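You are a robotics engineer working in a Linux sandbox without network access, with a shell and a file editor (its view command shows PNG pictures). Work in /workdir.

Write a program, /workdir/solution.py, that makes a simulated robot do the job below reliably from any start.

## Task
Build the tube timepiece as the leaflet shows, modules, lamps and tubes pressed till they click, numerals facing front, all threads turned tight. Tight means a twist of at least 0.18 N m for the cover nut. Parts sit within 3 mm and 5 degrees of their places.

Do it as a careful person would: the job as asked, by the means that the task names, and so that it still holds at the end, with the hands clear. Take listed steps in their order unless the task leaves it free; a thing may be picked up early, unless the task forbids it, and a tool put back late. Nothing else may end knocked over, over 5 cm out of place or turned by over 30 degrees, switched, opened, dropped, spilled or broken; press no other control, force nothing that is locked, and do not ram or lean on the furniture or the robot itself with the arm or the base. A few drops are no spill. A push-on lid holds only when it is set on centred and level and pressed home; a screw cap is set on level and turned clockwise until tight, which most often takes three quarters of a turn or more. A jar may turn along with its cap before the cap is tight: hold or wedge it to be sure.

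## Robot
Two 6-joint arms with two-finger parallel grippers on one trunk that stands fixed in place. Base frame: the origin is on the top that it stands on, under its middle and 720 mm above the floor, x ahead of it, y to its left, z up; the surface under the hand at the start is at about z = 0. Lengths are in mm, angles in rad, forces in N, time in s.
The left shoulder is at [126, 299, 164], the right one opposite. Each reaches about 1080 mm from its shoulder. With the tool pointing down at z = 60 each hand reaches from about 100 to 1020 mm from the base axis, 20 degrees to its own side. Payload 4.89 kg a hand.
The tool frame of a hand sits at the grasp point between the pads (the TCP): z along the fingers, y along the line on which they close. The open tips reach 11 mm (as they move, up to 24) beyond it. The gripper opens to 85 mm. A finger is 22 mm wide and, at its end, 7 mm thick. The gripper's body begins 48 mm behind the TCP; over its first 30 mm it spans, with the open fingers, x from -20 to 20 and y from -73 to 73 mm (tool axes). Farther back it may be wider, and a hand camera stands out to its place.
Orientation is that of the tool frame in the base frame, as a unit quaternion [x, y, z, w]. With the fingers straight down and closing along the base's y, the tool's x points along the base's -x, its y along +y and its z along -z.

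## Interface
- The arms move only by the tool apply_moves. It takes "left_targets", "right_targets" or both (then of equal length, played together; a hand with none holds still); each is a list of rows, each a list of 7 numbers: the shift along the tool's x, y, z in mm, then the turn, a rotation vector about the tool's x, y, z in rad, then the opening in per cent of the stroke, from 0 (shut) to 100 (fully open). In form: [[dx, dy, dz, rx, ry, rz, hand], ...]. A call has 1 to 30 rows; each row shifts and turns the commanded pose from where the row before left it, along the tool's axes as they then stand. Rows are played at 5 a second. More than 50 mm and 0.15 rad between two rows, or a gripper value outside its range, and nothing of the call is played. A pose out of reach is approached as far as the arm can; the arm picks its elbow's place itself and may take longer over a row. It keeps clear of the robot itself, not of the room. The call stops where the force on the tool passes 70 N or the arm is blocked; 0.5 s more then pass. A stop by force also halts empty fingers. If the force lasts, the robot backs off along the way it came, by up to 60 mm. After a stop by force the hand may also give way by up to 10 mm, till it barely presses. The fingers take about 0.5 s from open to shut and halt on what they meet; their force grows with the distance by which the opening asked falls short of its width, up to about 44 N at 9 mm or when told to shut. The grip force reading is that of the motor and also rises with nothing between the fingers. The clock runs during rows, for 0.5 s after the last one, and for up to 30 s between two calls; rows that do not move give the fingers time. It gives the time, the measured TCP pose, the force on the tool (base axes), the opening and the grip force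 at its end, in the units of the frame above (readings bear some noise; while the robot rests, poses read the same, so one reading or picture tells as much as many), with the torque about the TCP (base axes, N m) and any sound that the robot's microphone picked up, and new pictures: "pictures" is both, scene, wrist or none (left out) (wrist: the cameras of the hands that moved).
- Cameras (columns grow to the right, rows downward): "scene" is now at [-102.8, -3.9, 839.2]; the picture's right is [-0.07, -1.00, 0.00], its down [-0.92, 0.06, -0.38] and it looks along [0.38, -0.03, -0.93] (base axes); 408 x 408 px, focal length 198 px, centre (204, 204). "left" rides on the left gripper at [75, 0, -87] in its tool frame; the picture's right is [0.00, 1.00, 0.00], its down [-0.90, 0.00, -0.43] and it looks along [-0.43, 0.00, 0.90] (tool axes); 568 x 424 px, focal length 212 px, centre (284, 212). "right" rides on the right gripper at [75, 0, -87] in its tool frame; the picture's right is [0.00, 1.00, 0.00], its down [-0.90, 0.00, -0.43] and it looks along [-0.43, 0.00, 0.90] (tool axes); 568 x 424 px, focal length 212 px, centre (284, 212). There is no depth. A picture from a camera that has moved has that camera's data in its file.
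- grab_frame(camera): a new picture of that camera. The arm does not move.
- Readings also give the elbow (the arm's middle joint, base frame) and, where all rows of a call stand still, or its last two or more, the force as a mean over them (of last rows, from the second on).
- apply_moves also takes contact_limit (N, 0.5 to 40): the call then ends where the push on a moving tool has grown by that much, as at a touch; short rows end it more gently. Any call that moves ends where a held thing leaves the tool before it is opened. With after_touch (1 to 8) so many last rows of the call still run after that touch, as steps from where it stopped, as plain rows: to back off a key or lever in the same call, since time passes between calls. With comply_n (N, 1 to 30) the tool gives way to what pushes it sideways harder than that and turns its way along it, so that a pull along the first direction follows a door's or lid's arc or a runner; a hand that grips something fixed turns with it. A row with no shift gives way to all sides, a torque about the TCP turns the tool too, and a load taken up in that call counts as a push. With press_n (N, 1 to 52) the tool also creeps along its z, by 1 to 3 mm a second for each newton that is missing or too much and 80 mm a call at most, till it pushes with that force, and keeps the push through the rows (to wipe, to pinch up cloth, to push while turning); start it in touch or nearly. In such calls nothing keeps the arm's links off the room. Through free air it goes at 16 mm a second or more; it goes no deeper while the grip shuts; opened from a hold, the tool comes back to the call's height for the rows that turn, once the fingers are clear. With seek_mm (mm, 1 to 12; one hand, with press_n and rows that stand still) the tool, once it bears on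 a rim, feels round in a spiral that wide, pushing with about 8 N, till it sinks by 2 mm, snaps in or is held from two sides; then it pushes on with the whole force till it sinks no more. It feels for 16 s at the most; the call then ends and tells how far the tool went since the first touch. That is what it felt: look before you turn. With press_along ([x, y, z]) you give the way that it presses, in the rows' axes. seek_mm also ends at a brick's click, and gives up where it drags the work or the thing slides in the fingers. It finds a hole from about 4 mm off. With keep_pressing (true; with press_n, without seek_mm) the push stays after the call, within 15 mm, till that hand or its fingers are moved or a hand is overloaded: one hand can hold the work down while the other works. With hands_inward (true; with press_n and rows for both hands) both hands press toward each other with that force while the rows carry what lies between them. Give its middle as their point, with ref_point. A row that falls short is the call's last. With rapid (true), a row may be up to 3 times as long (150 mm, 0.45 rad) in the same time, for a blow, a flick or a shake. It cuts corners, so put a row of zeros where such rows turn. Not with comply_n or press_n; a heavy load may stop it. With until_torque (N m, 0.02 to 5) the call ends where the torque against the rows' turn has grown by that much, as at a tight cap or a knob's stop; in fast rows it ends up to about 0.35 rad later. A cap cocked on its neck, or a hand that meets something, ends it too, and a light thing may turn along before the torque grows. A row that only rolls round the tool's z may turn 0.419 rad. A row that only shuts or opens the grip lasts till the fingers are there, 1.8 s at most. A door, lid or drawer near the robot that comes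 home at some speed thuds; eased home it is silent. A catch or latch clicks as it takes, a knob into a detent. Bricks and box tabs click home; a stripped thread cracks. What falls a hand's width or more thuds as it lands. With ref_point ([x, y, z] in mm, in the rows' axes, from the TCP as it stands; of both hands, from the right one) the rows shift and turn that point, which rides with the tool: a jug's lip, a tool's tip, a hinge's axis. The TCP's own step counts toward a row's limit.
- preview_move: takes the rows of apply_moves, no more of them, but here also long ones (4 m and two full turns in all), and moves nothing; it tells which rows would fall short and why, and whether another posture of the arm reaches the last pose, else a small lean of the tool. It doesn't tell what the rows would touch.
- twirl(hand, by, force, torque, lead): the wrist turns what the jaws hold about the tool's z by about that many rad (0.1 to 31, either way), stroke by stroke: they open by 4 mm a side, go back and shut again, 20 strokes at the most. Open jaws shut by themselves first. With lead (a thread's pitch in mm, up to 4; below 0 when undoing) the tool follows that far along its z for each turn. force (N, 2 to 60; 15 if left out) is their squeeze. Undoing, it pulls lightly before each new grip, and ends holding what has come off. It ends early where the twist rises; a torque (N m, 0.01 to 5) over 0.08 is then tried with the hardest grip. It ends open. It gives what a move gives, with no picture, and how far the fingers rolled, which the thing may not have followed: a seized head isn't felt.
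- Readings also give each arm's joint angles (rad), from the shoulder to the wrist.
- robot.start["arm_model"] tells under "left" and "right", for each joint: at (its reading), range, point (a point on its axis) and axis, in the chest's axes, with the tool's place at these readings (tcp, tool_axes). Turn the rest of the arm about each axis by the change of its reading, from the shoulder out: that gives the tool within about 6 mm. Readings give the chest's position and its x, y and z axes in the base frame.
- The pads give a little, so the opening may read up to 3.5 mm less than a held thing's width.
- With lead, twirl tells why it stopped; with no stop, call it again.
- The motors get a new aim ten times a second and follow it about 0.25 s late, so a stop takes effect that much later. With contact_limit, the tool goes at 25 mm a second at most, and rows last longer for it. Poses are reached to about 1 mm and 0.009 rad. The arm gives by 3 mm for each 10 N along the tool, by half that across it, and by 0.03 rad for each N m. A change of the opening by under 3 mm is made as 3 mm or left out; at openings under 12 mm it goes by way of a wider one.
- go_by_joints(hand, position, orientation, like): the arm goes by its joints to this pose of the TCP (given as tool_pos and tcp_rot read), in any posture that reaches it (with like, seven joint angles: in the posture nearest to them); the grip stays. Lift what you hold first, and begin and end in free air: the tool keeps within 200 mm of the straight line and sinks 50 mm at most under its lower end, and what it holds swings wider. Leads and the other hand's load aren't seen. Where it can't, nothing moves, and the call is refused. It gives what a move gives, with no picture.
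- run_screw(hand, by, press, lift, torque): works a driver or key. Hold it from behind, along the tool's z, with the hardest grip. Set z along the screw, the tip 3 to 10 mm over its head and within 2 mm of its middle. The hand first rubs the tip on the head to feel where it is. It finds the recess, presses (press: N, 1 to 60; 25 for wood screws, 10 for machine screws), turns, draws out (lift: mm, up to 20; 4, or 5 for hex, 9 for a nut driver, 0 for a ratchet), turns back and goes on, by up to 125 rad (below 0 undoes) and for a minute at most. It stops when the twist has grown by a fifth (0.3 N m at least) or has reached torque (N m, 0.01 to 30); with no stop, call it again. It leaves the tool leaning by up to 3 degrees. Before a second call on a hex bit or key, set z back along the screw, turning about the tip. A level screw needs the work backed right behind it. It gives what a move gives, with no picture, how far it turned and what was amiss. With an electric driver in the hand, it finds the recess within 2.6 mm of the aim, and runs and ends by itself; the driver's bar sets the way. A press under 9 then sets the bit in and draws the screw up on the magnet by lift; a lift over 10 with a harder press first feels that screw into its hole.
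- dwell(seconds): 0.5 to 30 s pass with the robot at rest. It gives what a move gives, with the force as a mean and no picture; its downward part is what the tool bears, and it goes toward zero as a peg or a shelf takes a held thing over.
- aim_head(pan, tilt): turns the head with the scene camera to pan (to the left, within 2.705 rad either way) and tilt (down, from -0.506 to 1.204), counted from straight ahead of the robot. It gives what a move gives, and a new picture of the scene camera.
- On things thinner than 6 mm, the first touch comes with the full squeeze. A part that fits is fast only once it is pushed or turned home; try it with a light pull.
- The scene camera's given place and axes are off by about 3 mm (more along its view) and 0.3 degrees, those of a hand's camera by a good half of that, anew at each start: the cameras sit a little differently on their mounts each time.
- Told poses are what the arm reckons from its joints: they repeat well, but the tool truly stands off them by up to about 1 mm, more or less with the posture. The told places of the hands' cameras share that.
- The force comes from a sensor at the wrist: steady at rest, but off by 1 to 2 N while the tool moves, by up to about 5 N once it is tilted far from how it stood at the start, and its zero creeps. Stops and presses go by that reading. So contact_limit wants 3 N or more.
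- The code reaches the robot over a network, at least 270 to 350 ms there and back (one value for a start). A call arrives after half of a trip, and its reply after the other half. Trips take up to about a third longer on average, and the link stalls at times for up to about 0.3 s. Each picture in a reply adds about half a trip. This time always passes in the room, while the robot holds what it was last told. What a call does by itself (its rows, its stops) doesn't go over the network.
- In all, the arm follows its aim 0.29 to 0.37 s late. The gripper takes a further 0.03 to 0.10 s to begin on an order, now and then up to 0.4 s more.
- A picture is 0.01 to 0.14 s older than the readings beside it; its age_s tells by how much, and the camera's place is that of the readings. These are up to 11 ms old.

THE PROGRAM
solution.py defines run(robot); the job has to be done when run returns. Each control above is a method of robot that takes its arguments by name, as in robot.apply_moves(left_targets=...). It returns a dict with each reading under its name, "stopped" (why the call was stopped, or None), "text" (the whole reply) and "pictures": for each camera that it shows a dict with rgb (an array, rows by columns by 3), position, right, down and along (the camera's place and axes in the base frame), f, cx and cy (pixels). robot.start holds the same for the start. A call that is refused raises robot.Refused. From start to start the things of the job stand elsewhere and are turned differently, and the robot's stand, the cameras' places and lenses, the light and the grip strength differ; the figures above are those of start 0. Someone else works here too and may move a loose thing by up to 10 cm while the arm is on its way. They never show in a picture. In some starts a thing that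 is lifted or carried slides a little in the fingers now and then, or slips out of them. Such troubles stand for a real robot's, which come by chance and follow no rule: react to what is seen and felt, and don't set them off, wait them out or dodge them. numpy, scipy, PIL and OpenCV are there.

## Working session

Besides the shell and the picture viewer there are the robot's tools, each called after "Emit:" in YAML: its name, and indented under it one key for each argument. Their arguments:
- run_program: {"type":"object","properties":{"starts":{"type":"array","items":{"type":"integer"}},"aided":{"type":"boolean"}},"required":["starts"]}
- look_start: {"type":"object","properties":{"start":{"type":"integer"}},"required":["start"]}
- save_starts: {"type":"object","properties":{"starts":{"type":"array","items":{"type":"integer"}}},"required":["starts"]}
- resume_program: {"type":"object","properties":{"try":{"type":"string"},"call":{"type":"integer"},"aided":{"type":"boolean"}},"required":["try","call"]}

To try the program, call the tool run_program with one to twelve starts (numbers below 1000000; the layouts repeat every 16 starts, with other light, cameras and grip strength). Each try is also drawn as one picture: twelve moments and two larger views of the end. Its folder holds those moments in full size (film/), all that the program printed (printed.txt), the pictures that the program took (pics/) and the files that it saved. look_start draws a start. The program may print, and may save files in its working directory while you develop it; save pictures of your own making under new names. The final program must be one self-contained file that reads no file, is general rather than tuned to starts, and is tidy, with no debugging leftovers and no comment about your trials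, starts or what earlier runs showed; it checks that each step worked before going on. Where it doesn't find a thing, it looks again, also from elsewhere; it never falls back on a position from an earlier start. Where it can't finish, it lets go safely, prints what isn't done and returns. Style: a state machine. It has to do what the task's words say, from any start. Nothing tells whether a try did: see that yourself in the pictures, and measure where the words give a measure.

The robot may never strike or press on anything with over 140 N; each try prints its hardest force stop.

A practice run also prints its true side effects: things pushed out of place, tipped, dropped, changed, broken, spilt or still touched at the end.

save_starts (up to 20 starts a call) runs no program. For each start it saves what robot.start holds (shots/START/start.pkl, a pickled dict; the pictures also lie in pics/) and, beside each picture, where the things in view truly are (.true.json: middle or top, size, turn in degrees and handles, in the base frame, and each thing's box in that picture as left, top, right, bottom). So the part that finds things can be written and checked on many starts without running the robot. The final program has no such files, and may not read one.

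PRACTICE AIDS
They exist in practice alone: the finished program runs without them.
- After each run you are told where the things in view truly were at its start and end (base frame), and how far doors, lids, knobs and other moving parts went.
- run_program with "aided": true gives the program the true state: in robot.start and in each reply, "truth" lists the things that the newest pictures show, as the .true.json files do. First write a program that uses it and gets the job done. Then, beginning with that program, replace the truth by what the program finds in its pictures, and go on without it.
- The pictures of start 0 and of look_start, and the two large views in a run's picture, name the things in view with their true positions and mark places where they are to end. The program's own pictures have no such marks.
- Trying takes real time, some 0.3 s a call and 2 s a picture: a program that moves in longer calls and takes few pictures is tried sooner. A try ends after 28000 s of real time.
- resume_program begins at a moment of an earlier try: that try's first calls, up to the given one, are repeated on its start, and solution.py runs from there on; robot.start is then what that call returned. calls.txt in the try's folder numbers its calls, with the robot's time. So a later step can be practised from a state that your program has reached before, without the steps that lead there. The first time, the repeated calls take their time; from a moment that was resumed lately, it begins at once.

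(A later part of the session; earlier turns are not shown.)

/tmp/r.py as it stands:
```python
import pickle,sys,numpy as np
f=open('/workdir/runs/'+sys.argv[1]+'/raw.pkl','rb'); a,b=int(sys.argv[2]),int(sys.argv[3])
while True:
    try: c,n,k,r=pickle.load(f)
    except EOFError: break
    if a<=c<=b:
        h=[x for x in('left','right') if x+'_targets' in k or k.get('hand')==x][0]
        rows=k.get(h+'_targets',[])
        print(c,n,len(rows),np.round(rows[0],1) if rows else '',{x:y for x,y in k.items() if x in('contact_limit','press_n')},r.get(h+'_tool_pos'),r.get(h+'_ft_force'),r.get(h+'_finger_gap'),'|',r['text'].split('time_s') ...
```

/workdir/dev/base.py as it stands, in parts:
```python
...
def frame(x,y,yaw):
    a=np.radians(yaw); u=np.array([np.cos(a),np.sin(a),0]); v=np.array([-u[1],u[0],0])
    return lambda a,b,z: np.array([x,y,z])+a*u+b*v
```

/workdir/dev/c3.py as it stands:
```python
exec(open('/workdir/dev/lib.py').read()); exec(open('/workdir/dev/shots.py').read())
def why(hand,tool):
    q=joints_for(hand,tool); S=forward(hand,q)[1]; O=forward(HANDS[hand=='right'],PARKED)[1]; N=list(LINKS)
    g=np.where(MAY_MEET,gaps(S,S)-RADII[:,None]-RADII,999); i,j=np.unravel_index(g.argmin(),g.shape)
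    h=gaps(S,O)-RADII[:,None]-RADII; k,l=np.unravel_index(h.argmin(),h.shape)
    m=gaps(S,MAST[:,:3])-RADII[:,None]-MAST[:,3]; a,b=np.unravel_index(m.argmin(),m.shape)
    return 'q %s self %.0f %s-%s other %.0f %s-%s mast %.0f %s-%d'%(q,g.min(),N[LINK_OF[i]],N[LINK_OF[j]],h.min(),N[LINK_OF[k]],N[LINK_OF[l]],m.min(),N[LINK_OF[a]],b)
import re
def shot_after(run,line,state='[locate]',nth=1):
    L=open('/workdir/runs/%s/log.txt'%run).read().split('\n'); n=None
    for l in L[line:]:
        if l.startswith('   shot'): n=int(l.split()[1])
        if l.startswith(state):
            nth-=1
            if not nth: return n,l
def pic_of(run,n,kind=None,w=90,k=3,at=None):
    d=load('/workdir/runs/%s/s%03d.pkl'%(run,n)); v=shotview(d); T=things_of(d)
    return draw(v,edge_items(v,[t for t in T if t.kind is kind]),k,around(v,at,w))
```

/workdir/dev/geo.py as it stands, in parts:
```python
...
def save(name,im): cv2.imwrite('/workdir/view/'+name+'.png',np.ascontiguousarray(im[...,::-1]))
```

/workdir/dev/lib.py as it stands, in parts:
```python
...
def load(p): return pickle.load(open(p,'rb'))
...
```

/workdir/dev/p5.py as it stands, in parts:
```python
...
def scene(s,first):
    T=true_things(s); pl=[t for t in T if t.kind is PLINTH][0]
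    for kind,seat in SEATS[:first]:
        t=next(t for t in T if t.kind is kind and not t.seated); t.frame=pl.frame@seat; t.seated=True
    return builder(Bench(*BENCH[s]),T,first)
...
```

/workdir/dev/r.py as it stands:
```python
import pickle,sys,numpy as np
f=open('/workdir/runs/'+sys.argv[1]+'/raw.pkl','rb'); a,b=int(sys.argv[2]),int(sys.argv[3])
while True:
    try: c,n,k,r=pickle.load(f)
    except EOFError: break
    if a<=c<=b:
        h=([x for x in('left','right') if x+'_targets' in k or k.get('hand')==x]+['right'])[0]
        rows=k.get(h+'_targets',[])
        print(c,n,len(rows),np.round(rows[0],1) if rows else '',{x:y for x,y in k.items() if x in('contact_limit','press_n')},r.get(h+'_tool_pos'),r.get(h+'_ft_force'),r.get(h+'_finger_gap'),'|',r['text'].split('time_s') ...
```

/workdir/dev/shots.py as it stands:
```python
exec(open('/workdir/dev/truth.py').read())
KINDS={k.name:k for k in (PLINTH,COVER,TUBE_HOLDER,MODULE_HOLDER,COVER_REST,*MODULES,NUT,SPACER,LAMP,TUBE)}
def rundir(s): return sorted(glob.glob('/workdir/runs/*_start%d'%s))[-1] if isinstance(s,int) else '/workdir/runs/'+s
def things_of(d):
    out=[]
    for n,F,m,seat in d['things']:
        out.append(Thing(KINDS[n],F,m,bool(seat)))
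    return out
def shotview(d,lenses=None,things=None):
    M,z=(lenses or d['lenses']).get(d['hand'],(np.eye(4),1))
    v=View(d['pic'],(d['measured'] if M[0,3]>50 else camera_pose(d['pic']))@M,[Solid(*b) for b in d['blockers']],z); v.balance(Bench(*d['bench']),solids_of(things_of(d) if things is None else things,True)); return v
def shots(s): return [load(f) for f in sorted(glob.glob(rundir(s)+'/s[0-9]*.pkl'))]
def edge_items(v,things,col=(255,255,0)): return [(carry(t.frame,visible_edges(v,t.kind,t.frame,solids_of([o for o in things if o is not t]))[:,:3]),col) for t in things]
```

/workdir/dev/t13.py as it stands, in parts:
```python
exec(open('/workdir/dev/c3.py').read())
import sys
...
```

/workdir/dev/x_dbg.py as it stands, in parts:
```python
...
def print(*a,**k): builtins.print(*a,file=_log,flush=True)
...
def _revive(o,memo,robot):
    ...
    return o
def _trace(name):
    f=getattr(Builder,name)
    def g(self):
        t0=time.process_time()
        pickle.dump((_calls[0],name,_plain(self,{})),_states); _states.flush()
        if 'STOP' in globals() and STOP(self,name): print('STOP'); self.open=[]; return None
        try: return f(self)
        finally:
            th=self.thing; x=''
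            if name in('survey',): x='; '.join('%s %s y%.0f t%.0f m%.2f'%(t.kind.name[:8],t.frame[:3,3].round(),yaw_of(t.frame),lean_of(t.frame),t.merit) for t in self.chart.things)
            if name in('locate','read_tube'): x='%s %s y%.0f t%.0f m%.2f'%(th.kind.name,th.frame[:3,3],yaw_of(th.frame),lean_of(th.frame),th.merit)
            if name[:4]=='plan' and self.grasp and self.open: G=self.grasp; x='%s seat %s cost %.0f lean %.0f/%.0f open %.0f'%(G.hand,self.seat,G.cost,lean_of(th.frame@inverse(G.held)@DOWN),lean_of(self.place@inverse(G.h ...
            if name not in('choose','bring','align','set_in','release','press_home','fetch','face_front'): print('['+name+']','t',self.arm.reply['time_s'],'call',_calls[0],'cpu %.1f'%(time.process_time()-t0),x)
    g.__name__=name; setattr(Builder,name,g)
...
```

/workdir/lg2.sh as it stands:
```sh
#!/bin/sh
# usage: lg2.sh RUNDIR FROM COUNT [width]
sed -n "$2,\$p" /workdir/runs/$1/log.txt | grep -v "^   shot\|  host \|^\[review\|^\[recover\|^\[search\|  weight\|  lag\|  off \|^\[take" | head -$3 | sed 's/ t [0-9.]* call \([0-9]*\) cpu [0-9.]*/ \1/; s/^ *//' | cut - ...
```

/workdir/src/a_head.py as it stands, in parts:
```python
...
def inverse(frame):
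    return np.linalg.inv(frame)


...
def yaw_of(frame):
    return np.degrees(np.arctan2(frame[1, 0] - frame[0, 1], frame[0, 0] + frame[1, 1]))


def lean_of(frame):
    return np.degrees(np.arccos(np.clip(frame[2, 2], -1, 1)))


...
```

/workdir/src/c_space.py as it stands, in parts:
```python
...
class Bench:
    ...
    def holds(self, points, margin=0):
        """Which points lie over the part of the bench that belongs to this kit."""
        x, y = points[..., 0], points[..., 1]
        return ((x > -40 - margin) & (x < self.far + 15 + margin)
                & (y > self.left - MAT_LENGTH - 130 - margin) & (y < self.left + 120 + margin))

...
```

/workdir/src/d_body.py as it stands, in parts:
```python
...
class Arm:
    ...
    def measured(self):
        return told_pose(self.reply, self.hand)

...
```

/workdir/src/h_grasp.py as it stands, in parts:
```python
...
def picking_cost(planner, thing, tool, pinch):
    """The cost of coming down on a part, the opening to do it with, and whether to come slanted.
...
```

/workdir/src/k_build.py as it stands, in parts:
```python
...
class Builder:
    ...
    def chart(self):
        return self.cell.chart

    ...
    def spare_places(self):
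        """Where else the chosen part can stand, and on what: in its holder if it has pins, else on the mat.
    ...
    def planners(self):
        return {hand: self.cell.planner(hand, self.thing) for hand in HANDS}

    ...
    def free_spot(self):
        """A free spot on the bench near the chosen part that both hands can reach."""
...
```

View /workdir/view/a.png

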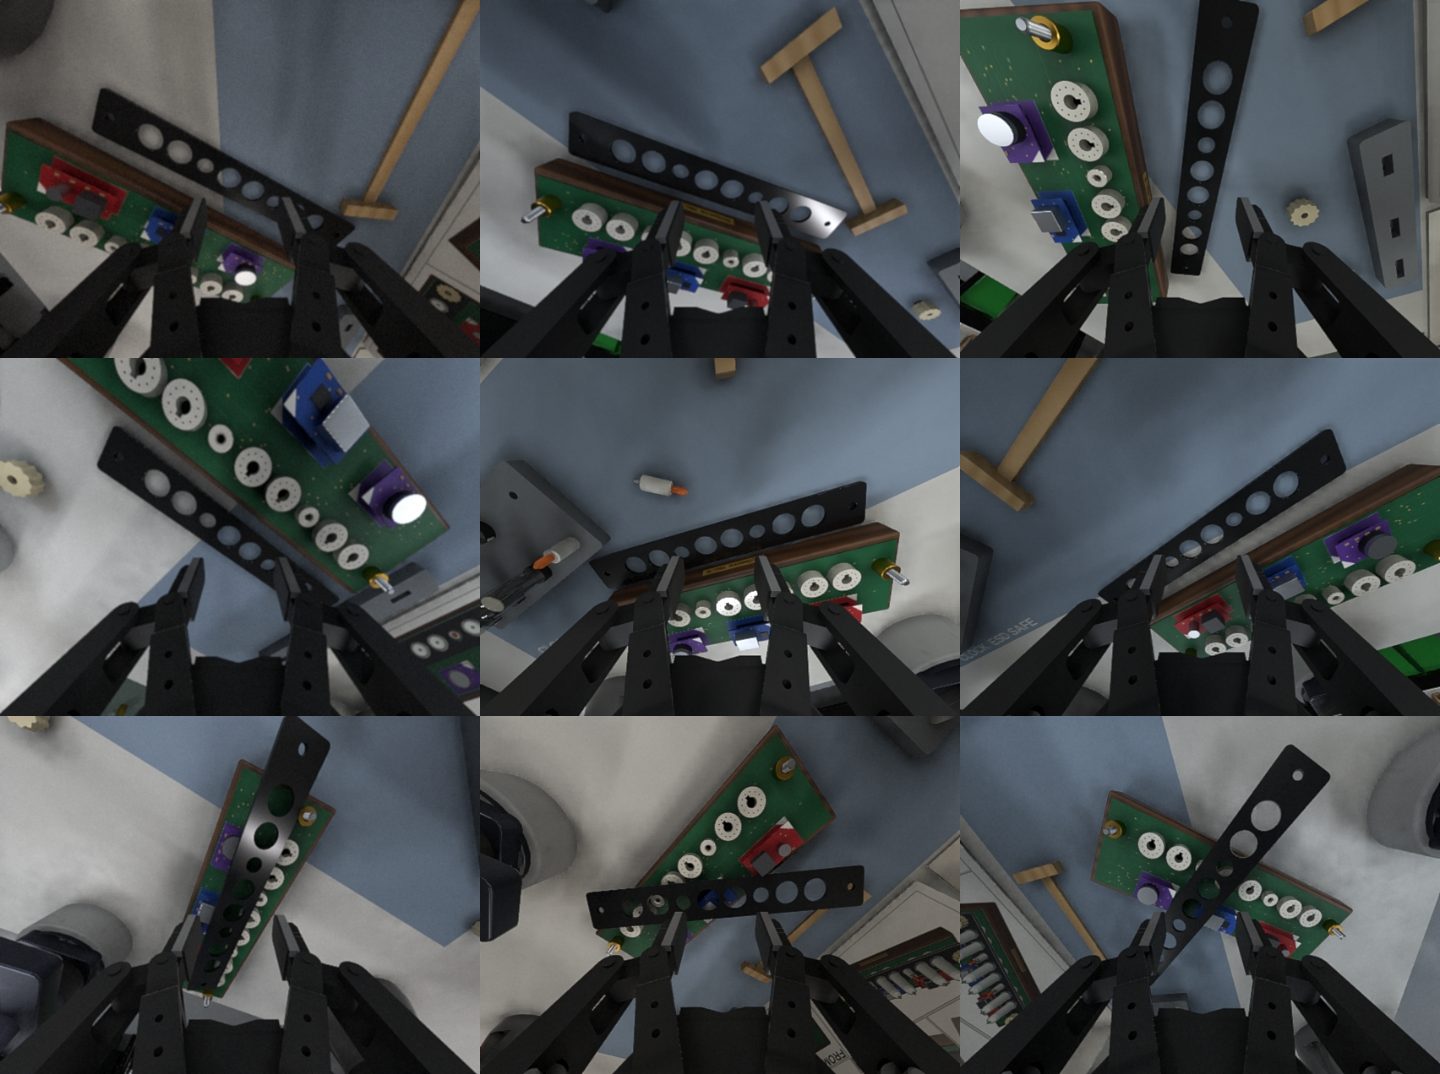

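```bash
cd /workdir; cat dev/lib.py | head -30; cat > dev/c7.py <<'E'
exec(open('/workdir/dev/c3.py').read())
import time, pickle
_src=open('/workdir/dev/x_dbg.py').read()
class Spy: pass
exec(_src[_src.index('_KINDS='):_src.index('def _trace')])
def states(run):
    f=open('/workdir/runs/%s/states.pkl'%run,'rb'); out=[]
    try:
        while True: out.append(pickle.load(f))
    except EOFError: return out
def builder(run,call,name=None):
    s=next(s for s in states(run) if s[0]>=call and (name is None or s[1]==name))
    b=_revive(s[2],{},None); return b
E
cat > dev/t14.py <<'E'
exec(open('/workdir/dev/c7.py').read())
for run,call in (('059_start5',343),('059_start6',375),('059_start7',332)):
    b=builder(run,call,'plan'); t=b.thing; print(run,t.frame[:3,3],yaw_of(t.frame),lean_of(t.frame),t.frame[2,:3], 'bottom',t.bottom)
    H=list(holds(t)); P=b.planners(); print(len(H),'holds')
    ok=[]
    for cost,pinch,held in H:
        for hand,pl in P.items():
            c=picking_cost(pl,t,t.frame@inverse(held),pinch)
            if c[0]<np.inf: ok.append((cost+c[0],hand,pinch,held))
    print(len(ok),'pickable',Counter((o[1],o[2].point,o[2].width) for o in ok).most_common(8))
    host,places=b.spare_places(); print(len(places),'places',b.free_spot(),[ (round(c),f[:3,3].round(),round(yaw_of(f))) for c,f in places[:5]])
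E
python3 dev/t14.py
```

```text
import glob,pickle,sys,json,os
for f in sorted(glob.glob('/workdir/src/*.py')): exec(compile(open(f).read(),f,'exec'))
np.set_printoptions(precision=2,suppress=True,linewidth=200)
def save(name,im): cv2.imwrite('/workdir/view/'+name+'.png',np.ascontiguousarray(np.clip(im,0,255).astype(np.uint8)[...,::-1]))
MOUNT0=pose((75,0,-87),np.array([[0,-np.cos(.4443),-np.sin(.4443)],[1,0,0],[0,-np.sin(.4443),np.cos(.4443)]]))
def load(p): return pickle.load(open(p,'rb'))
def draw(view,items,k=3,crop=None,g=0.7,rot=True):
    im=(255*(np.clip(view.image,0,255)/255)**g).astype(np.uint8); im=cv2.resize(im,None,fx=k,fy=k,interpolation=cv2.INTER_CUBIC)
    for P,col in items:
        for x,y in ((view.project(P)+.5)*k-.5):
            if 0<=x<im.shape[1]-1 and 0<=y<im.shape[0]-1: im[int(y+.5),int(x+.5)]=col
    if crop is not None:
        x0,y0,x1,y1=[int(c*k) for c in crop]; P=400*k; im=np.pad(im,((P,P),(P,P),(0,0)))[max(y0+P,0):y1+P,max(x0+P,0):x1+P]
    return im[::-1,::-1] if rot else im
def tile(ims,c):
    H=max(i.shape[0] for i in ims); W=max(i.shape[1] for i in ims)
    ims=[np.pad(i,((0,H-i.shape[0]),(0,W-i.shape[1]),(0,0))) for i in ims]
    while len(ims)%c: ims.append(np.zeros_like(ims[0]))
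    return np.vstack([np.hstack(ims[i:i+c]) for i in range(0,len(ims),c)])
def around(view,p,w,h=None):
    c=view.project(np.array(p,float)); h=h or w; x,y=int(c[0]),int(c[1]); return (x-w,y-h,x+w,y+h)
059_start5 [ 161.86 -128.01   42.05] 9.401474076700659 19.566825616713995 [-0.    0.33  0.94] bottom 35.10924870516408
0 holds
0 pickable []
8 places [295.  11.   0.] [(0, array([400.,  20.,  12.]), 90), (0, array([400.,  20.,  12.]), -90), (87, array([295.,  11.,   0.]), 120), (87, array([295.,  11.,   0.]), -60), (111, array([295.,  11.,   4.]), 120)]
059_start6 [204.11  51.7   42.02] 36.14033699581511 16.80592390144855 [ 0.   -0.29  0.96] bottom 36.31572216718936
0 holds
0 pickable []
2 places [ 265. -120.    0.] [(0, array([330.,  37.,  12.]), 85), (0, array([330.,  37.,  12.]), -95)]
059_start7 [225.65  31.08  41.78] 40.004047074762255 16.29716947931261 [0.   0.28 0.96] bottom 36.256407330419684
0 holds
0 pickable []
20 places [ 250. -177.    0.] [(0, array([397.,  58.,  12.]), 90), (0, array([397.,  58.,  12.]), -90), (36, array([ 250., -177.,    0.]), 30), (96, array([ 250., -177.,    0.]), 60), (30, array([ 250., -177.,    0.]), 120)]
```

```bash
cd /workdir; ./lg2.sh 059_start1 240 22 170; echo; ./lg2.sh 059_start2 245 26 170; echo; ./lg2.sh 059_start9 219 16 170
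```

```text
bring: DROP cover at [212.  12. 110.]
UNCHARTED cover [([262.0, 38.0, 2.0], -53.0, 0)]
cover 0.80 [262.  38.   2.] y126 t0
cover 0.78 [262.  39.   1.] y126 t0
again 0.00
[locate] 368 cover [262.31  38.5   -0.55] y126 t0 m0.78
[plan] 368 right seat 5 cost 88 lean 0/0 open 46
hover 0.8725175183660671 [0.27 0.06 0.  ] 0.049345983798166716
take: the fingers did not close on the cover
UNCHARTED cover [([270.0, 45.0, 2.0], -53.0, 0)]
cover 0.79 [270.  45.   2.] y126 t0
again 0.25
[locate] 392 cover [270.44  44.91   0.  ] y126 t0 m0.79
[plan] 392 right seat 5 cost 62 lean 0/0 open 51
hover 0.8220143894528853 [ 0.03 -0.42  0.  ] 0.06290065448592391
bring: DROP cover at [202.   9. 118.]
cover 0.80 [267.  47.   2.] y120 t0
cover 0.81 [266.  47.   1.] y120 t0
again 0.00
[locate] 425 cover [266.41  47.09  -0.98] y120 t0 m0.81
[plan] 425 right seat 5 cost 100 lean 0/0 open 51
hover 0.8619405027980591 [ 0.37 -0.17  0.  ] 0.04138853173172992

cover 0.45 [271. 237.  22.] y145 t23
again 0.00
cover 0.45 [271. 237.  22.] y145 t23
[locate] 350 cover [238.57 245.55  -1.76] y149 t1 m0.77
cover 0.72 [239. 246.   2.] y149 t0
cover 0.59 [240. 247.   7.] y150 t6
again 0.00
[locate] 362 cover [240.52 246.86   5.31] y150 t6 m0.59
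[plan] 362 right seat 5 cost 119 lean 8/4 open 46
hover 0.5142274910621082 [-1.83 -0.72  0.  ] 0.22761133907861594
take: the fingers did not close on the cover
cover 0.72 [238. 245.   2.] y149 t0
again 0.77
[locate] 386 cover [238.05 245.1    0.  ] y149 t0 m0.72
[plan] 386 right seat 5 cost 119 lean 4/4 open 46
[plan_detour] 386 right seat None cost 149 lean 0/0 open 51
hover 0.6603594863893774 [ 0.74 -0.13  0.  ] 0.25335577512652524
take: the fingers did not close on the cover
UNCHARTED cover [([234.0, 239.0, 2.0], -34.0, 0)]
cover 0.75 [234. 239.   0.] y146 t0
again 0.29
[locate] 410 cover [233.97 238.87  -1.7 ] y146 t0 m0.75
[plan] 410 right seat None cost 149 lean 0/0 open 51
[plan_detour] 410 right seat None cost 149 lean 0/0 open 51
[plan_rough] 410 right seat None cost 149 lean 0/0 open 51
plan_rough: no way to take the cover

bring: DROP cover at [213. -81. 118.]
UNCHARTED cover [([259.0, -132.0, 2.0], 52.0, 0)]
cover 0.75 [ 258. -132.    2.] y52 t0
cover 0.72 [ 258. -132.    2.] y52 t0
again 0.72
[locate] 335 cover [ 258.37 -131.61    0.  ] y52 t0 m0.72
[plan] 335 right seat 5 cost 62 lean 0/0 open 51
hover 0.842362527702704 [0.38 0.25 0.  ] 0.01997989634110227
! apply_moves 344 stopped in row 1 (right hand): the force on the tool passed its limit at 70 N (the readings are from after the stop); the commanded pose is now the meas
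take: the fingers did not close on the cover
UNCHARTED cover [([242.0, -119.0, 2.0], 60.0, 0)]
cover 0.71 [ 242. -119.    1.] y60 t0
again 0.14
[locate] 359 cover [ 241.73 -119.17   -1.15] y60 t0 m0.71
[plan] 359 right seat 5 cost 62 lean 0/0 open 51
[plan_detour] 359 right seat 5 cost 62 lean 0/0 open 51
```

```bash
cd /workdir; python3 dev/r.py 059_start9 341 346 230; echo; python3 dev/r.py 059_start1 374 379 230; grep -n "!" runs/059_start1/log.txt | cut -c1-200 | grep -v snap | head
```

```text
341 apply_moves 1 [ 1.4  0.2 31.  -0.   0.  -0.  60. ] {} [258.9, -131.4, 47.5] [0.0, -0.2, 0.0] 51.2 | 
342 go_by_joints 0  {} [258.9, -131.4, 47.6] [-0.1, -0.2, 0.3] 51.2 | 
343 apply_moves 6 [ 0.  0.  4. -0.  0. -0. 60.] {'contact_limit': 6} [258.9, -131.2, 24.1] [0.7, 0.6, 0.0] 51.2 | 
344 apply_moves 1 [ 0.  0.  0. -0.  0. -0.  0.] {} [259.9, -131.2, 27.9] [0.6, -0.3, 0.7] 0.0 | 
345 apply_moves 1 [-0.  0. -0. -0.  0.  0. 60.] {} [259.7, -131.0, 27.8] [0.3, 0.6, -1.0] 51.2 | 
346 apply_moves 12 [-0.  -0.1 -3.8 -0.   0.   0.  60. ] {'contact_limit': 10} [259.3, -130.1, 73.1] [1.0, -0.1, -0.5] 51.2 | 

374 apply_moves 1 [ 0.   0.2 31.   0.  -0.  -0.  54.1] {} [263.0, 39.1, 49.2] [0.4, -0.9, 0.1] 46.4 | 
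375 go_by_joints 0  {} [262.9, 38.9, 49.1] [0.0, -0.8, -0.1] 46.4 | 
376 apply_moves 6 [ 0.   0.   4.  -0.  -0.  -0.  54.1] {'contact_limit': 6} [262.6, 38.7, 25.1] [0.6, -0.5, 0.3] 46.4 | 
377 apply_moves 1 [ 0. -0.  0.  0. -0. -0.  0.] {} [263.0, 38.8, 27.9] [-0.5, -2.2, 8.2] 0.0 | 
378 apply_moves 1 [ 0.  -0.   0.   0.  -0.  -0.  54.1] {} [262.9, 38.7, 27.8] [0.5, -0.8, 0.1] 46.4 | 
379 apply_moves 12 [ 0.  -0.  -3.7  0.  -0.  -0.  54.1] {'contact_limit': 10} [262.6, 38.7, 69.1] [0.3, -0.6, -0.3] 46.4 | 
2:      ! apply_moves 6 stopped in row 4 (left hand): the force on the tool passed its limit at 94 N (the readings are from after the stop); the commanded pose is now the measured one []
6:      ! apply_moves 9 stopped in row 3 (left hand): the force on the tool passed its limit at 71 N (the readings are from after the stop); the commanded pose is now the measured one []
10:      ! apply_moves 12 stopped in row 4 (left hand): the force on the tool passed its limit at 74 N (the readings are from after the stop); the commanded pose is now the measured one []
```

```bash
cd /workdir; head -16 runs/059_start1/log.txt | cut -c1-210; python3 dev/r.py 059_start1 1 15 200; tail -12 runs/059_start1/printed.txt | cut -c1-200
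```

```text
OPEN [0, 1, 2, 3, 4, 5]
      ! apply_moves 6 stopped in row 4 (left hand): the force on the tool passed its limit at 94 N (the readings are from after the stop); the commanded pose is now the measured one []
[prepare] t 11.8 call 6 cpu 0.4 
prepare: the left arm stopped short: stopped in row 4 (left hand): the force on the tool passed its limit at 94 N (the readings are from after the stop); the commanded pose is now the measured one
[recover] t 11.8 call 6 cpu 0.0 
      ! apply_moves 9 stopped in row 3 (left hand): the force on the tool passed its limit at 71 N (the readings are from after the stop); the commanded pose is now the measured one []
[prepare] t 11.8 call 9 cpu 0.1 
prepare: the left arm stopped short: stopped in row 3 (left hand): the force on the tool passed its limit at 71 N (the readings are from after the stop); the commanded pose is now the measured one
[recover] t 11.8 call 9 cpu 0.0 
      ! apply_moves 12 stopped in row 4 (left hand): the force on the tool passed its limit at 74 N (the readings are from after the stop); the commanded pose is now the measured one []
[prepare] t 11.8 call 12 cpu 0.4 
prepare: the left arm stopped short: stopped in row 4 (left hand): the force on the tool passed its limit at 74 N (the readings are from after the stop); the commanded pose is now the measured one
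[recover] t 11.8 call 12 cpu 0.0 
      lag [ -2.35 -13.05  -7.03] 1.0079350167504164 42
[prepare] t 11.8 call 17 cpu 1.0 
prepare: the left arm stopped short: it was held back
1 aim_head 0  {} [554.0, -89.2, 316.0] [0.2, -0.1, 0.1] 85.2 | 
2 preview_move 20 [ -6.8  18.5 -21.7  -0.   -0.1  -0.  100. ] {} None None None | every row is in reach
3 apply_moves 30 [ -6.8  18.5 -21.7  -0.   -0.1  -0.  100. ] {} [133.9, -23.6, 1104.5] [-0.8, 2.9, 0.9] 85.2 | 
4 apply_moves 9 [-25.9  22.4 -14.4  -0.1  -0.1   0.  100. ] {} [-72.9, -238.2, 1172.0] [-0.1, 2.9, 0.6] 85.2 | 
5 preview_move 23 [ 40. -20. -10.   0.   0.   0. 100.] {} None None None | every row is in reach
6 apply_moves 30 [ 20. -10.  -5.   0.   0.   0. 100.] {} [547.6, 520.0, 271.3] [2.5, -0.2, 0.8] 85.5 | 
7 aim_head 0  {} [-72.9, -238.3, 1171.8] [-0.2, 3.5, 1.0] 85.2 | 
8 preview_move 22 [ 37.9 -30.3 -11.4   0.    0.   -0.  100. ] {} None None None | every row is in reach
9 apply_moves 30 [ 19.  -15.2  -5.7   0.    0.   -0.  100. ] {} [544.5, 514.3, 271.9] [3.4, 1.8, -0.8] 85.5 | 
10 aim_head 0  {} [-72.9, -238.3, 1171.8] [0.4, 3.0, 0.6] 85.2 | 
11 preview_move 23 [ 11.8 -15.6 -12.3  -0.   -0.   -0.  100. ] {} None None None | every row is in reach
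12 apply_moves 30 [ 11.8 -15.6 -12.3  -0.   -0.   -0.  100. ] {} [537.9, 499.0, 284.4] [0.1, -0.2, -1.2] 85.2 | 
13 aim_head 0  {} [-72.7, -238.0, 1171.8] [-0.4, 3.2, 0.7] 85.2 | 
14 preview_move 21 [ 25.7 -38.8 -11.7   0.   -0.    0.  100. ] {} None None None | every row is in reach
15 apply_moves 30 [ 12.9 -19.4  -5.8   0.   -0.    0.  100. ] {} [278.6, 166.7, 1075.8] [2.7, -2.3, -3.7] 85.2 | 
```

```bash
cd /workdir; cat src/g_find.py
```

```text
# ---------------------------------------------------------------- finding things in pictures

def find_mat(views):
    """The bench, from where the blue mat lies in pictures of the scene camera, or None."""
    step = 4
    xs, ys = np.arange(60, 620, step), np.arange(-SHOULDER[1] - 20 - MAT_LENGTH, 1300, step)
    points, evidence = lattice(xs, ys, [0]), 0
    for view in views:
        seen = view.look_up(view.clear, points) > 0.99
        blueness = view.look_up(view.tones[..., 1] - view.tones[..., 0], points)
        bare = np.median(blueness[seen & (points[:, 0] < 200) & (np.abs(points[:, 1]) < 500)])
        evidence = evidence + seen * (2 * within(blueness - bare, (0.12, 0.42), 0.06) - 1)
    evidence = np.clip(evidence, -1, 1).reshape(len(xs), len(ys)).astype(np.float32)
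    mat = np.ones((MAT_DEPTH // step, MAT_LENGTH // step), np.float32)
    _, best, _, (column, row) = cv2.minMaxLoc(cv2.matchTemplate(evidence, mat, cv2.TM_CCORR))
    return Bench(float(xs[row] + MAT_DEPTH), float(ys[column] + MAT_LENGTH)) if best > 0.1 * mat.size else None


def visible_edges(view, kind, frame, others=()):
    edges = kind.edges(carry(inverse(frame), view.eye))
    return edges[view.shows(carry(frame, edges[:, :3]), [*kind.at(frame), *others])]


def fit(views, kind, frame, spreads, others=(), reaches=(3.0, 2.0, 1.25), pivot=None):
    """Refines a thing's pose from its edges, and tells what share of them was found in place.

    Spreads are along and about the pivot's axes; the pivot is upright in the thing's middle unless given.
    """
    pivot = pose(carry(frame, kind.middle)) if pivot is None else pivot
    local = inverse(pivot) @ frame
    sights = [(view, visible_edges(view, kind, frame, others),
               lambda params, base=inverse(view.frame) @ pivot: base @ nudge(params) @ local) for view in views]
    if sum(len(edges) for _, edges, _ in sights) < 12:
        return frame, 0.0
    params, share, _ = register([sight for sight in sights if len(sight[1])], spreads, reaches)
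    return pivot @ nudge(params) @ local, share


class Search:
    """Looks for things by their colours in one view, leaving aside what the known things explain."""

    def __init__(self, view, bench, known):
        self.view, self.bench, self.known = view, bench, known
        solids, self.explained = solids_of(known), np.zeros(view.clear.shape, np.float32)
        for colour in {solid.colour for solid in solids} - {'any', 'metal'}:
            near = view.covered([solid for solid in solids if solid.colour == colour], 3)
            self.explained = np.maximum(self.explained, near * (view.paint(colour) > 0.1))
        self.layers = {}

    def layer(self, colour, corner, size):
        """A window of the evidence for a colour: 1 for it, 0 against it, a half where the picture does not tell."""
        if colour not in self.layers:
            layer = np.where(self.view.clear, self.view.paint(colour) * (1 - self.explained / 2), 0.5)
            self.layers[colour] = layer.astype(np.float32)
        move = np.float32([[1, 0, -corner[0]], [0, 1, -corner[1]]])
        return cv2.warpAffine(self.layers[colour], move, tuple(size), flags=cv2.INTER_NEAREST, borderValue=0.5)

    def sketch(self, kind, frame, margin):
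        """The thing drawn into a window of the picture: the window's corner and a mask for each colour."""
        relative, side = inverse(self.view.frame) @ frame, np.sign(carry(inverse(frame), self.view.eye)[2])
        pixels = np.clip(self.view.pixels(carry(relative, kind.corners)), -60, np.add(self.view.clear.shape[::-1], 60))
        corner = pixels.min(0).astype(int) - margin
        labels = np.zeros((pixels.max(0).astype(int) + margin + 1 - corner)[::-1], np.uint8)
        colours = list(dict.fromkeys(solid.colour for solid in kind.solids))
        for solid in sorted(kind.solids, key=lambda solid: side * solid.frame[2, 3]):
            fill(labels, self.view.pixels(carry(relative, solid.corners())) - corner, 1 + colours.index(solid.colour))
            for x, radius in solid.bores:
                fill(labels, self.view.pixels(carry(relative, DRUM[:16] * (radius, radius, 2) + (x, 0, 2))) - corner, 0)
        return corner, {colour: labels == 1 + index for index, colour in enumerate(colours)}

    def compare(self, kind, frame, reach):
        """Shifts a pose by up to reach mm to where its colours agree best. Returns the agreement and the pose."""
        middle = carry(frame, kind.middle)
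        scale = self.view.scale(middle)
        reach, total = int(reach * scale) + 1, 0
        corner, masks = self.sketch(kind, frame, 0)
        for colour in masks.keys() - {'any'}:
            layer = self.layer(colour, corner - reach, np.add(masks[colour].shape[::-1], 2 * reach))
            gain = 2 * layer - 1 if colour == kind.key else layer - max(layer.mean(), 0.3)
            total = total + cv2.matchTemplate(gain, masks[colour].astype(np.float32), cv2.TM_CCORR)
        _, best, _, shift = cv2.minMaxLoc(total)
        moved = self.view.ground(self.view.project(middle) + shift - reach, middle[2])
        return best / scale ** 2, shifted(frame, moved - middle)

    def overlap(self, kind, frame):
        """How fully the key colour fills its place and keeps to it, from 0 to 1."""
        rim = int(5 * self.view.scale(carry(frame, kind.middle))) + 2
        corner, masks = self.sketch(kind, frame, rim)
        key = masks[kind.key]
        layer = self.layer(kind.key, corner, key.shape[::-1])
        outside = ndimage.distance_transform_edt(~np.any(list(masks.values()), axis=0))
        told = layer != 0.5
        spill = layer[told & (outside > 1.5) & (outside <= rim)].sum()
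        return layer[told & key].sum() / (max((told & key).sum(), 0.6 * key.sum()) + spill + 1e-6)

    def spots(self, kind):
        """Pixels in the middle of patches of the key colour that are about as large as they should be."""
        evidence = self.view.paint(kind.key) * (1 - self.explained)
        labels, count = ndimage.label(cv2.dilate(evidence, np.ones((5, 5), np.uint8)) > 0.5)
        indices = np.arange(1, count + 1)
        for area, (row, column) in zip(ndimage.sum(evidence, labels, indices),
                                       ndimage.center_of_mass(evidence, labels, indices)):
            point = self.view.ground((column, row), 12)
            if self.bench.holds(point) and 10 < area / self.view.scale(point) ** 2 < 6 * kind.radius ** 2:
                yield np.array([column, row])

    def guesses(self, kind, pixel):
        """For each way in which a thing could rest with its key colour at this pixel, the pose that suits best."""
        grounds = [(None, 0.0, kind.tips)] + [(None, SUNK, (0,))] * (kind in (*MODULES, LAMP))
        grounds += [(thing, thing.frame[2, 3] + top, kind.tips) for thing in self.known
                    for top in TOPS.get(thing.kind, ())]
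        for thing, height, tips in grounds:
            for tip in tips:
                lying = shifted(kind.lying(tip), height * Z)
                place = self.view.ground(pixel, carry(lying, kind.keynote)[2])
                if thing and np.any(np.abs(carry(inverse(thing.frame), place)[:2]) > thing.kind.corners.max(0)[:2]):
                    continue
                frames = [turn(Z, yaw) @ lying for yaw in range(0, 1 if kind.period == 0 and tip % 180 == 0 else 360, 15)]
                yield max((self.compare(kind, shifted(frame, place - carry(frame, kind.keynote)), kind.radius / 3)
                           for frame in frames), key=lambda result: result[0])


def find_slab(searches, kind, bench, level=0.0):
    """The likeliest place of a large, flat thing in several views, with its overlap for a merit."""
    step, top = 3, next(solid for solid in kind.solids if solid.colour == kind.key)
    height = top.frame[2, 3] + top.half[2] + level
    xs, ys = np.arange(-60, bench.far + 30, step), np.arange(bench.left - MAT_LENGTH - 150, bench.left + 140, step)
    points, sums, counts = lattice(xs, ys, [height]), 0, 0.1
    for search in searches:
        weight = search.view.look_up(search.view.clear, points) * bench.holds(points, 10)
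        sums = sums + weight * (search.view.look_up(search.view.paint(kind.key) * (1 - search.explained), points) - 0.3)
        counts = counts + weight
    evidence, best = (sums / counts).reshape(len(xs), len(ys)).astype(np.float32), []
    span = np.arange(-50, 51) * step
    for yaw in range(0, 180, 3):
        beyond = (np.abs(carry(turn(Z, -yaw), lattice(span, span, [0]))) - top.half)[:, :2].max(1)
        kernel = np.select([beyond < 0, beyond < 12], [1, -1]).reshape(len(span), -1).astype(np.float32)
        _, value, _, (column, row) = cv2.minMaxLoc(cv2.filter2D(evidence, -1, kernel, borderType=cv2.BORDER_CONSTANT))
        best.append((value, xs[row], ys[column], yaw))
    _, x, y, yaw = max(best)
    frames = [upright(x, y, level, yaw + flip) for flip in range(0, kind.period, 180)]
    frame = max(frames, key=lambda frame: sum(search.compare(kind, frame, 4)[0] for search in searches))
    return Thing(kind, frame, max(search.overlap(kind, frame) for search in searches))


LEVEL, SURE, FAINT, TALLEST = (3, 3, 0.7, 0, 0, 1), 0.45, 0.28, 75.0


def home_in(views, kind, frame, spreads, others=(), pivot=None):
    """Fits a pose near to where it is, and from further off if that finds clearly more of the edges."""
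    near = fit(views, kind, frame, spreads, others, pivot=pivot)
    rough, _ = fit(views, kind, frame, spreads, others, (8, 6, 4), pivot)
    far = fit(views, kind, rough, spreads, others, pivot=pivot)
    return far if far[1] > near[1] + 0.04 else near


def find_again(view, bench, kind, frame, others=()):
    """A large thing's pose in a wide view, near the given pose or wherever its colours show, and its share of edges."""
    rough = find_slab([Search(view, bench, [])], kind, bench).frame
    near, far = (home_in([view], kind, start, LEVEL, others) for start in (frame, rough))
    return far if far[1] > max(near[1] + 0.1, 0.45) else near


def find_held(view, kind, frame, pivot, turning):
    """A part's pose in the fingers, and its share of edges. It counts as slid only if it fits clearly better so.

    A turn about its own axis is looked for only on request, as it shows well only against a distant ground.
    """
    def attempt(slide, doubt):
        spreads = (0.8, 0.5, 0.2, 0.1, 0.3, (2 if turning else 0.4) * (kind.period > 0))
        found, share = fit([view], kind, pivot @ slide @ inverse(pivot) @ frame, spreads, pivot=pivot)
        return share - doubt if share > 0.4 or not doubt else 0, found, share

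    along = (2.5, -2.5, 5, -5) + (9, -9, 26, -26) * (kind is COVER)
    deeper = {COVER: (2.5, 4.5, 6.5), TUBE: (2.5, -2.5, 4.5, -4.5)}.get(kind, ())
    slides = [*np.outer(along, X), *np.outer(deeper, Z)]
    attempts = [attempt(pose(), 0), *[attempt(pose(slide), 0.12) for slide in slides]]
    if turning and kind in MODULES:
        attempts += [attempt(turn(frame[:3, 2] @ pivot[:3, :3], yaw), 0.06) for yaw in (5, -5, 10, -10, 16, -16)]
    return max(attempts, key=lambda result: result[0])[1:]


def sight_of(view, thing, solids):
    """How much a view has to say about a thing: little if it is far off, nothing if it is hidden."""
    points = carry(thing.frame, thing.kind.middle + (thing.kind.corners - thing.kind.middle) / 2)
    seen = view.shows(points[points[:, 2] >= np.median(points[:, 2])], solids).mean()
    return min(view.scale(thing.middle), 1.3) ** 2 * max(2 * seen - 1, 0)


def judge(searches, kind, frame, solids, free=False):
    """Refines a rough pose in the views that show it best, and gives it a merit by its colours and edges."""
    weights = np.array([sight_of(search.view, Thing(kind, frame), solids) for search in searches])
    chosen = [index for index in np.argsort(-weights)[:3] if weights[index] > 0.2 * weights.max()]
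    if not chosen:
        return Thing(kind, frame)
    standing = kind.period == 0 and abs(frame[2, 2]) > 0.99
    spreads = (3, 3, 4 * free, 8 * free, 8 * free, 0 if standing else 8)
    frame, share = home_in([searches[index].view for index in chosen], kind, frame, spreads, solids)
    overlap = np.average([searches[index].overlap(kind, frame) for index in chosen], weights=weights[chosen])
    return Thing(kind, frame, np.average([overlap, share], weights=(1, 4 if kind.glass else 1)))


def find_parts(views, bench, known, kind, near=None, within_mm=np.inf):
    """The parts of a kind that the views show besides the known things, the surest first."""
    searches, solids, found, tried = [Search(view, bench, known) for view in views], solids_of(known), [], []
    spots = [(search, pixel, search.view.ground(pixel, kind.keynote[2])) for search in searches
             for pixel in search.spots(kind)]
    for search, pixel, place in sorted(spots, key=lambda spot: -spot[0].view.scale(spot[2])):
        if near is not None and np.linalg.norm((place - near)[:2]) > within_mm:
            continue
        if any(np.linalg.norm(search.view.project(thing.middle) - pixel) < kind.radius * search.view.scale(place)
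               for thing in found) or sum(np.linalg.norm(place - other) < 12 for other in tried) > 1:
            continue
        tried.append(place)
        guesses = sorted(search.guesses(kind, pixel), key=lambda guess: -guess[0])
        things = [judge(searches, kind, frame, solids) for value, frame in guesses[:6] if value > 0.4 * guesses[0][0]]
        best = max(things, key=lambda thing: thing.merit + 0.06 * (lean_of(thing.frame) < 1), default=None)
        if DEBUG and things: print('     ',kind.name,place.round(),' '.join('%.2f(z%.0f t%.0f y%.0f)'%(t.merit,t.frame[2,3],lean_of(t.frame),yaw_of(t.frame)) for t in things))  #D
        if best and best.merit > SURE and all(np.linalg.norm(best.middle - thing.middle) > 10 for thing in found):
            found.append(best)
    return sorted(found, key=lambda thing: -thing.merit)


def read_mark(view, frame, solids):
    """A tube's pose turned so that its white mark is at its front, or None if the view does not show the mark."""
    angles = np.arange(0, 360, 3)
    out = np.column_stack([np.sin(np.radians(angles)), -np.cos(np.radians(angles)), 0 * angles])
    ring = carry(frame, 9.6 * out + 11 * Z)
    rays = view.eye - ring
    facing = (out @ frame[:3, :3].T * rays).sum(1) / np.linalg.norm(rays, axis=1)
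    seen = (facing > 0.15) & (facing > 0.4 * facing.max()) & view.shows(ring, solids)
    light = np.mean([view.look_up(view.tones[..., 2], ring + rise * frame[:3, 2]) for rise in (-0.7, 0.7)], axis=0)
    light = ndimage.uniform_filter1d(light, 5, mode='wrap')
    peak = np.where(seen, light - np.maximum(np.roll(light, 8), np.roll(light, -8)), 0)
    if DEBUG: print('      mark %.2f at %d'%(peak.max(),yaw_of(frame)+angles[peak.argmax()]))  #D
    return frame @ turn(Z, angles[peak.argmax()]) if peak.max() > 0.22 else None
DEBUG=True  #D
```

```bash
cd /workdir; sed -n 16,30p runs/059_start1/log.txt | cut -c1-200; ls runs/059_start1/film; ls -d runs/*_start1 runs/*_start17 runs/*_start33 runs/*_start49 runs/*_start65 runs/*_start81 runs/*_start97 runs/*_start113 2>/dev/null | tr '\n' ' '; grep -l "passed its limit" runs/05*/log.txt | tr '\n' ' '; python3 - <<'E'
import pickle
exec(open('/workdir/dev/c7.py').read())
b=builder('059_start1',0); 
for h,a in b.cell.arms.items(): print(h,a.measured[:3,3],a.joints)
b=builder('059_start1',6); print(b.chart.bench)
b=builder('059_start1',60); print(b.chart.bench)
E
```

```text
prepare: the left arm stopped short: it was held back
[recover] t 11.8 call 17 cpu 0.0 
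[prepare] t 11.8 call 21 cpu 0.3 
      lag [-2.7 -1.8  0.7] 0.29816597225682695 36
      off [-2.9 -1.8  0.8] 0.1710412439700845
   shot 0 left t 54.9 [166.  -9. 233.] yaw -150 lean 2
      host 0.84 [ 3.23 -3.03 -1.39] 0.1 afresh
   shot 1 left t 64.5 [194. -55. 120.] yaw 30 lean 3
      host 0.87 [-0.51  2.14  0.11] -0.1 afresh
   shot 2 left t 69.9 [136.  42. 120.] yaw 0 lean 3
      host 0.88 [ 0.6  -0.14 -0.24] -0.0 afresh
   shot 3 left t 77.1 [186.  53. 113.] yaw -90 lean 20
      host 0.83 [ 0.61 -2.37  0.5 ] 0.1 afresh
left lens [ 2.8  -0.87 -1.64] [-0.25  0.03 -0.02] 1.0045 0.85 [185.69  -1.2 ] 123.11
   shot 4 left t 84.2 [272. 300. 235.] yaw -75 lean 2
00_0s.png
01_30s.png
02_54s.png
03_98s.png
04_143s.png
05_203s.png
06_290s.png
07_361s.png
08_502s.png
09_686s.png
10_761s.png
11_877s.png
runs/046_start33 runs/047_start49 runs/048_start65 runs/049_start81 runs/052_start97 runs/058_start113 runs/059_start1 runs/051_start100/log.txt runs/052_start109/log.txt runs/059_start1/log.txt runs/059_start9/log.txt right [554.  -89.3 316.1] [0.36 0.21 1.42 1.63 1.57 0.36]
left [574.7 534.9 263.9] [-0.48  0.06  1.72  1.78  1.57 -0.48]
Bench(far=438.0, left=424.0)
Bench(far=438.0, left=424.0)
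```

```bash
cd /workdir; python3 - <<'E'
from PIL import Image
import glob
fs=sorted(glob.glob('/workdir/runs/059_start1/film/*'))[:2]+sorted(glob.glob('/workdir/runs/059_start1/pics/*scene.png'))[:3]
print(fs)
ims=[Image.open(f).convert('RGB') for f in fs]
ims=[i.resize((int(i.width*420/i.height),420)) for i in ims]
W=sum(i.width for i in ims[:2]); W2=sum(i.width for i in ims[2:])
o=Image.new('RGB',(max(W,W2),840)); x=0
for i in ims[:2]: o.paste(i,(x,0)); x+=i.width
x=0
for i in ims[2:]: o.paste(i,(x,420)); x+=i.width
o.save('/workdir/view/a.png')
E
```

```text
['/workdir/runs/059_start1/film/00_0s.png', '/workdir/runs/059_start1/film/01_30s.png', '/workdir/runs/059_start1/pics/000_scene.png', '/workdir/runs/059_start1/pics/001_scene.png', '/workdir/runs/059_start1/pics/008_scene.png']
```

View /workdir/view/a.png

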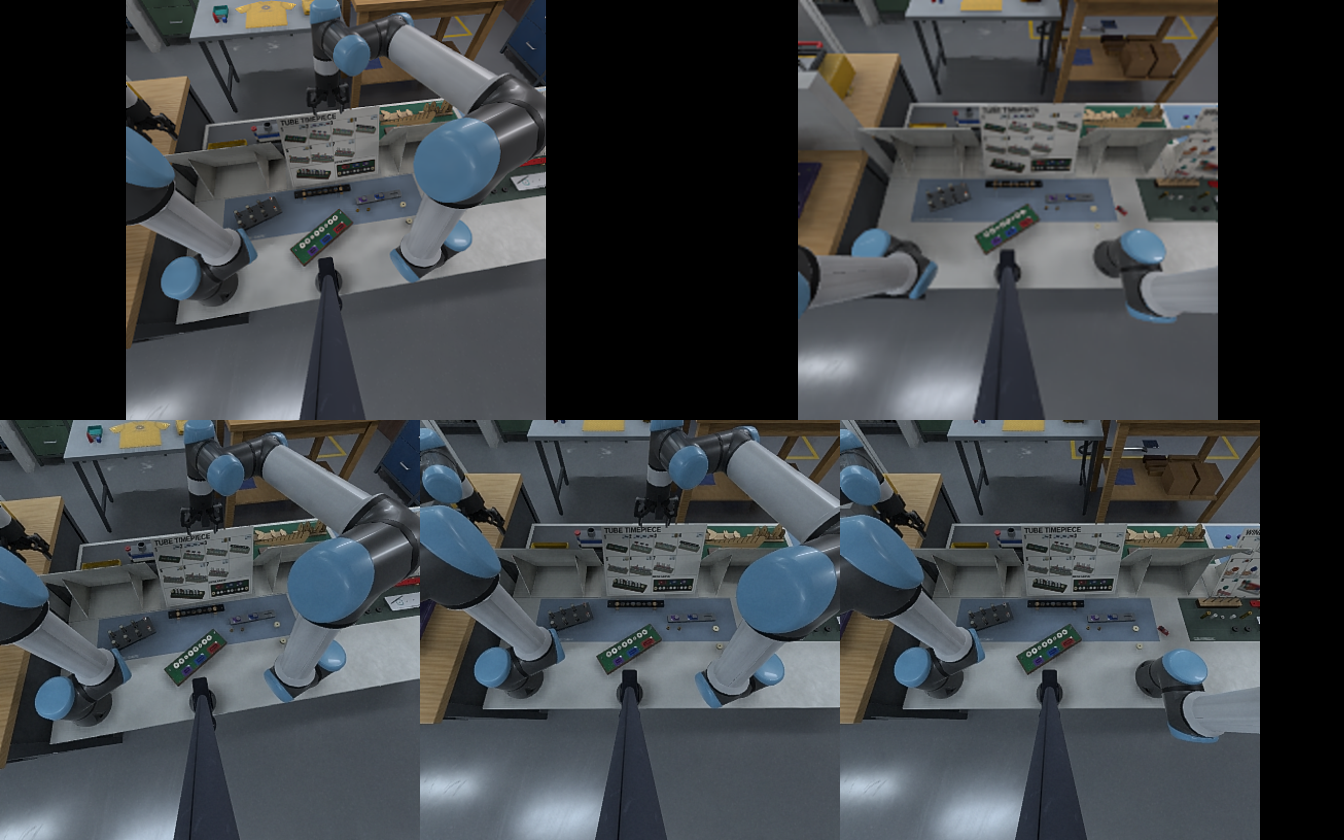

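```bash
cd /workdir; cat dev/t5.py; ls shots | wc -l; grep -h "passed its limit" runs/051_start100/log.txt runs/052_start109/log.txt | cut -c1-120
```

```text
exec(open('/workdir/dev/c3.py').read())
import time
from multiprocessing import Pool
def one(a):
    s,k=a; rng=np.random.default_rng(s*100+k); S=load('/workdir/shots/%d/start.pkl'%s); out=[]
    T={h:pose((*np.add(S[h+'_tool_pos'][:2],rng.normal(size=2)*15*(k>0)),rng.choice([rng.uniform(243,290),rng.uniform(243,355)]) if k else S[h+'_tool_pos'][2]),told_pose(S,h)[:3,:3]) for h in HANDS}
    B=Bench(*np.add(BENCH[s%16],rng.uniform(-5,5,2)))
    for h in HANDS:
        o=PARKED if h!=HANDS[0] else joints_for(HANDS[1],T[HANDS[1]])
        if o is None: continue
        P=Planner(h,o,B,[],75); t0=time.time(); e=P.escape(T[h],85); r=P.route([T[h],*e][-1],forward(h,PARKED)[0],85)
        if r is None or time.time()-t0>3: out.append((s,k,h,T[h][:3,3].round(),np.round(P.room(T[h],85)),len(e),r is not None,round(time.time()-t0,1)))
    return out
if __name__=='__main__':
    A=[(s,k) for s in (6,214,230,13,112,2,15) for k in range(30)]
    with Pool(2) as p:
        for o in p.map(one,A,5):
            for x in o: print(*x)
    print(len(A))
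58
      ! apply_moves 1271 stopped in row 1 (right hand): the force on the tool passed its limit at 70 N (the readings are
      ! apply_moves 602 stopped in row 4 (left hand): the force on the tool passed its limit at 70 N (the readings are f
```

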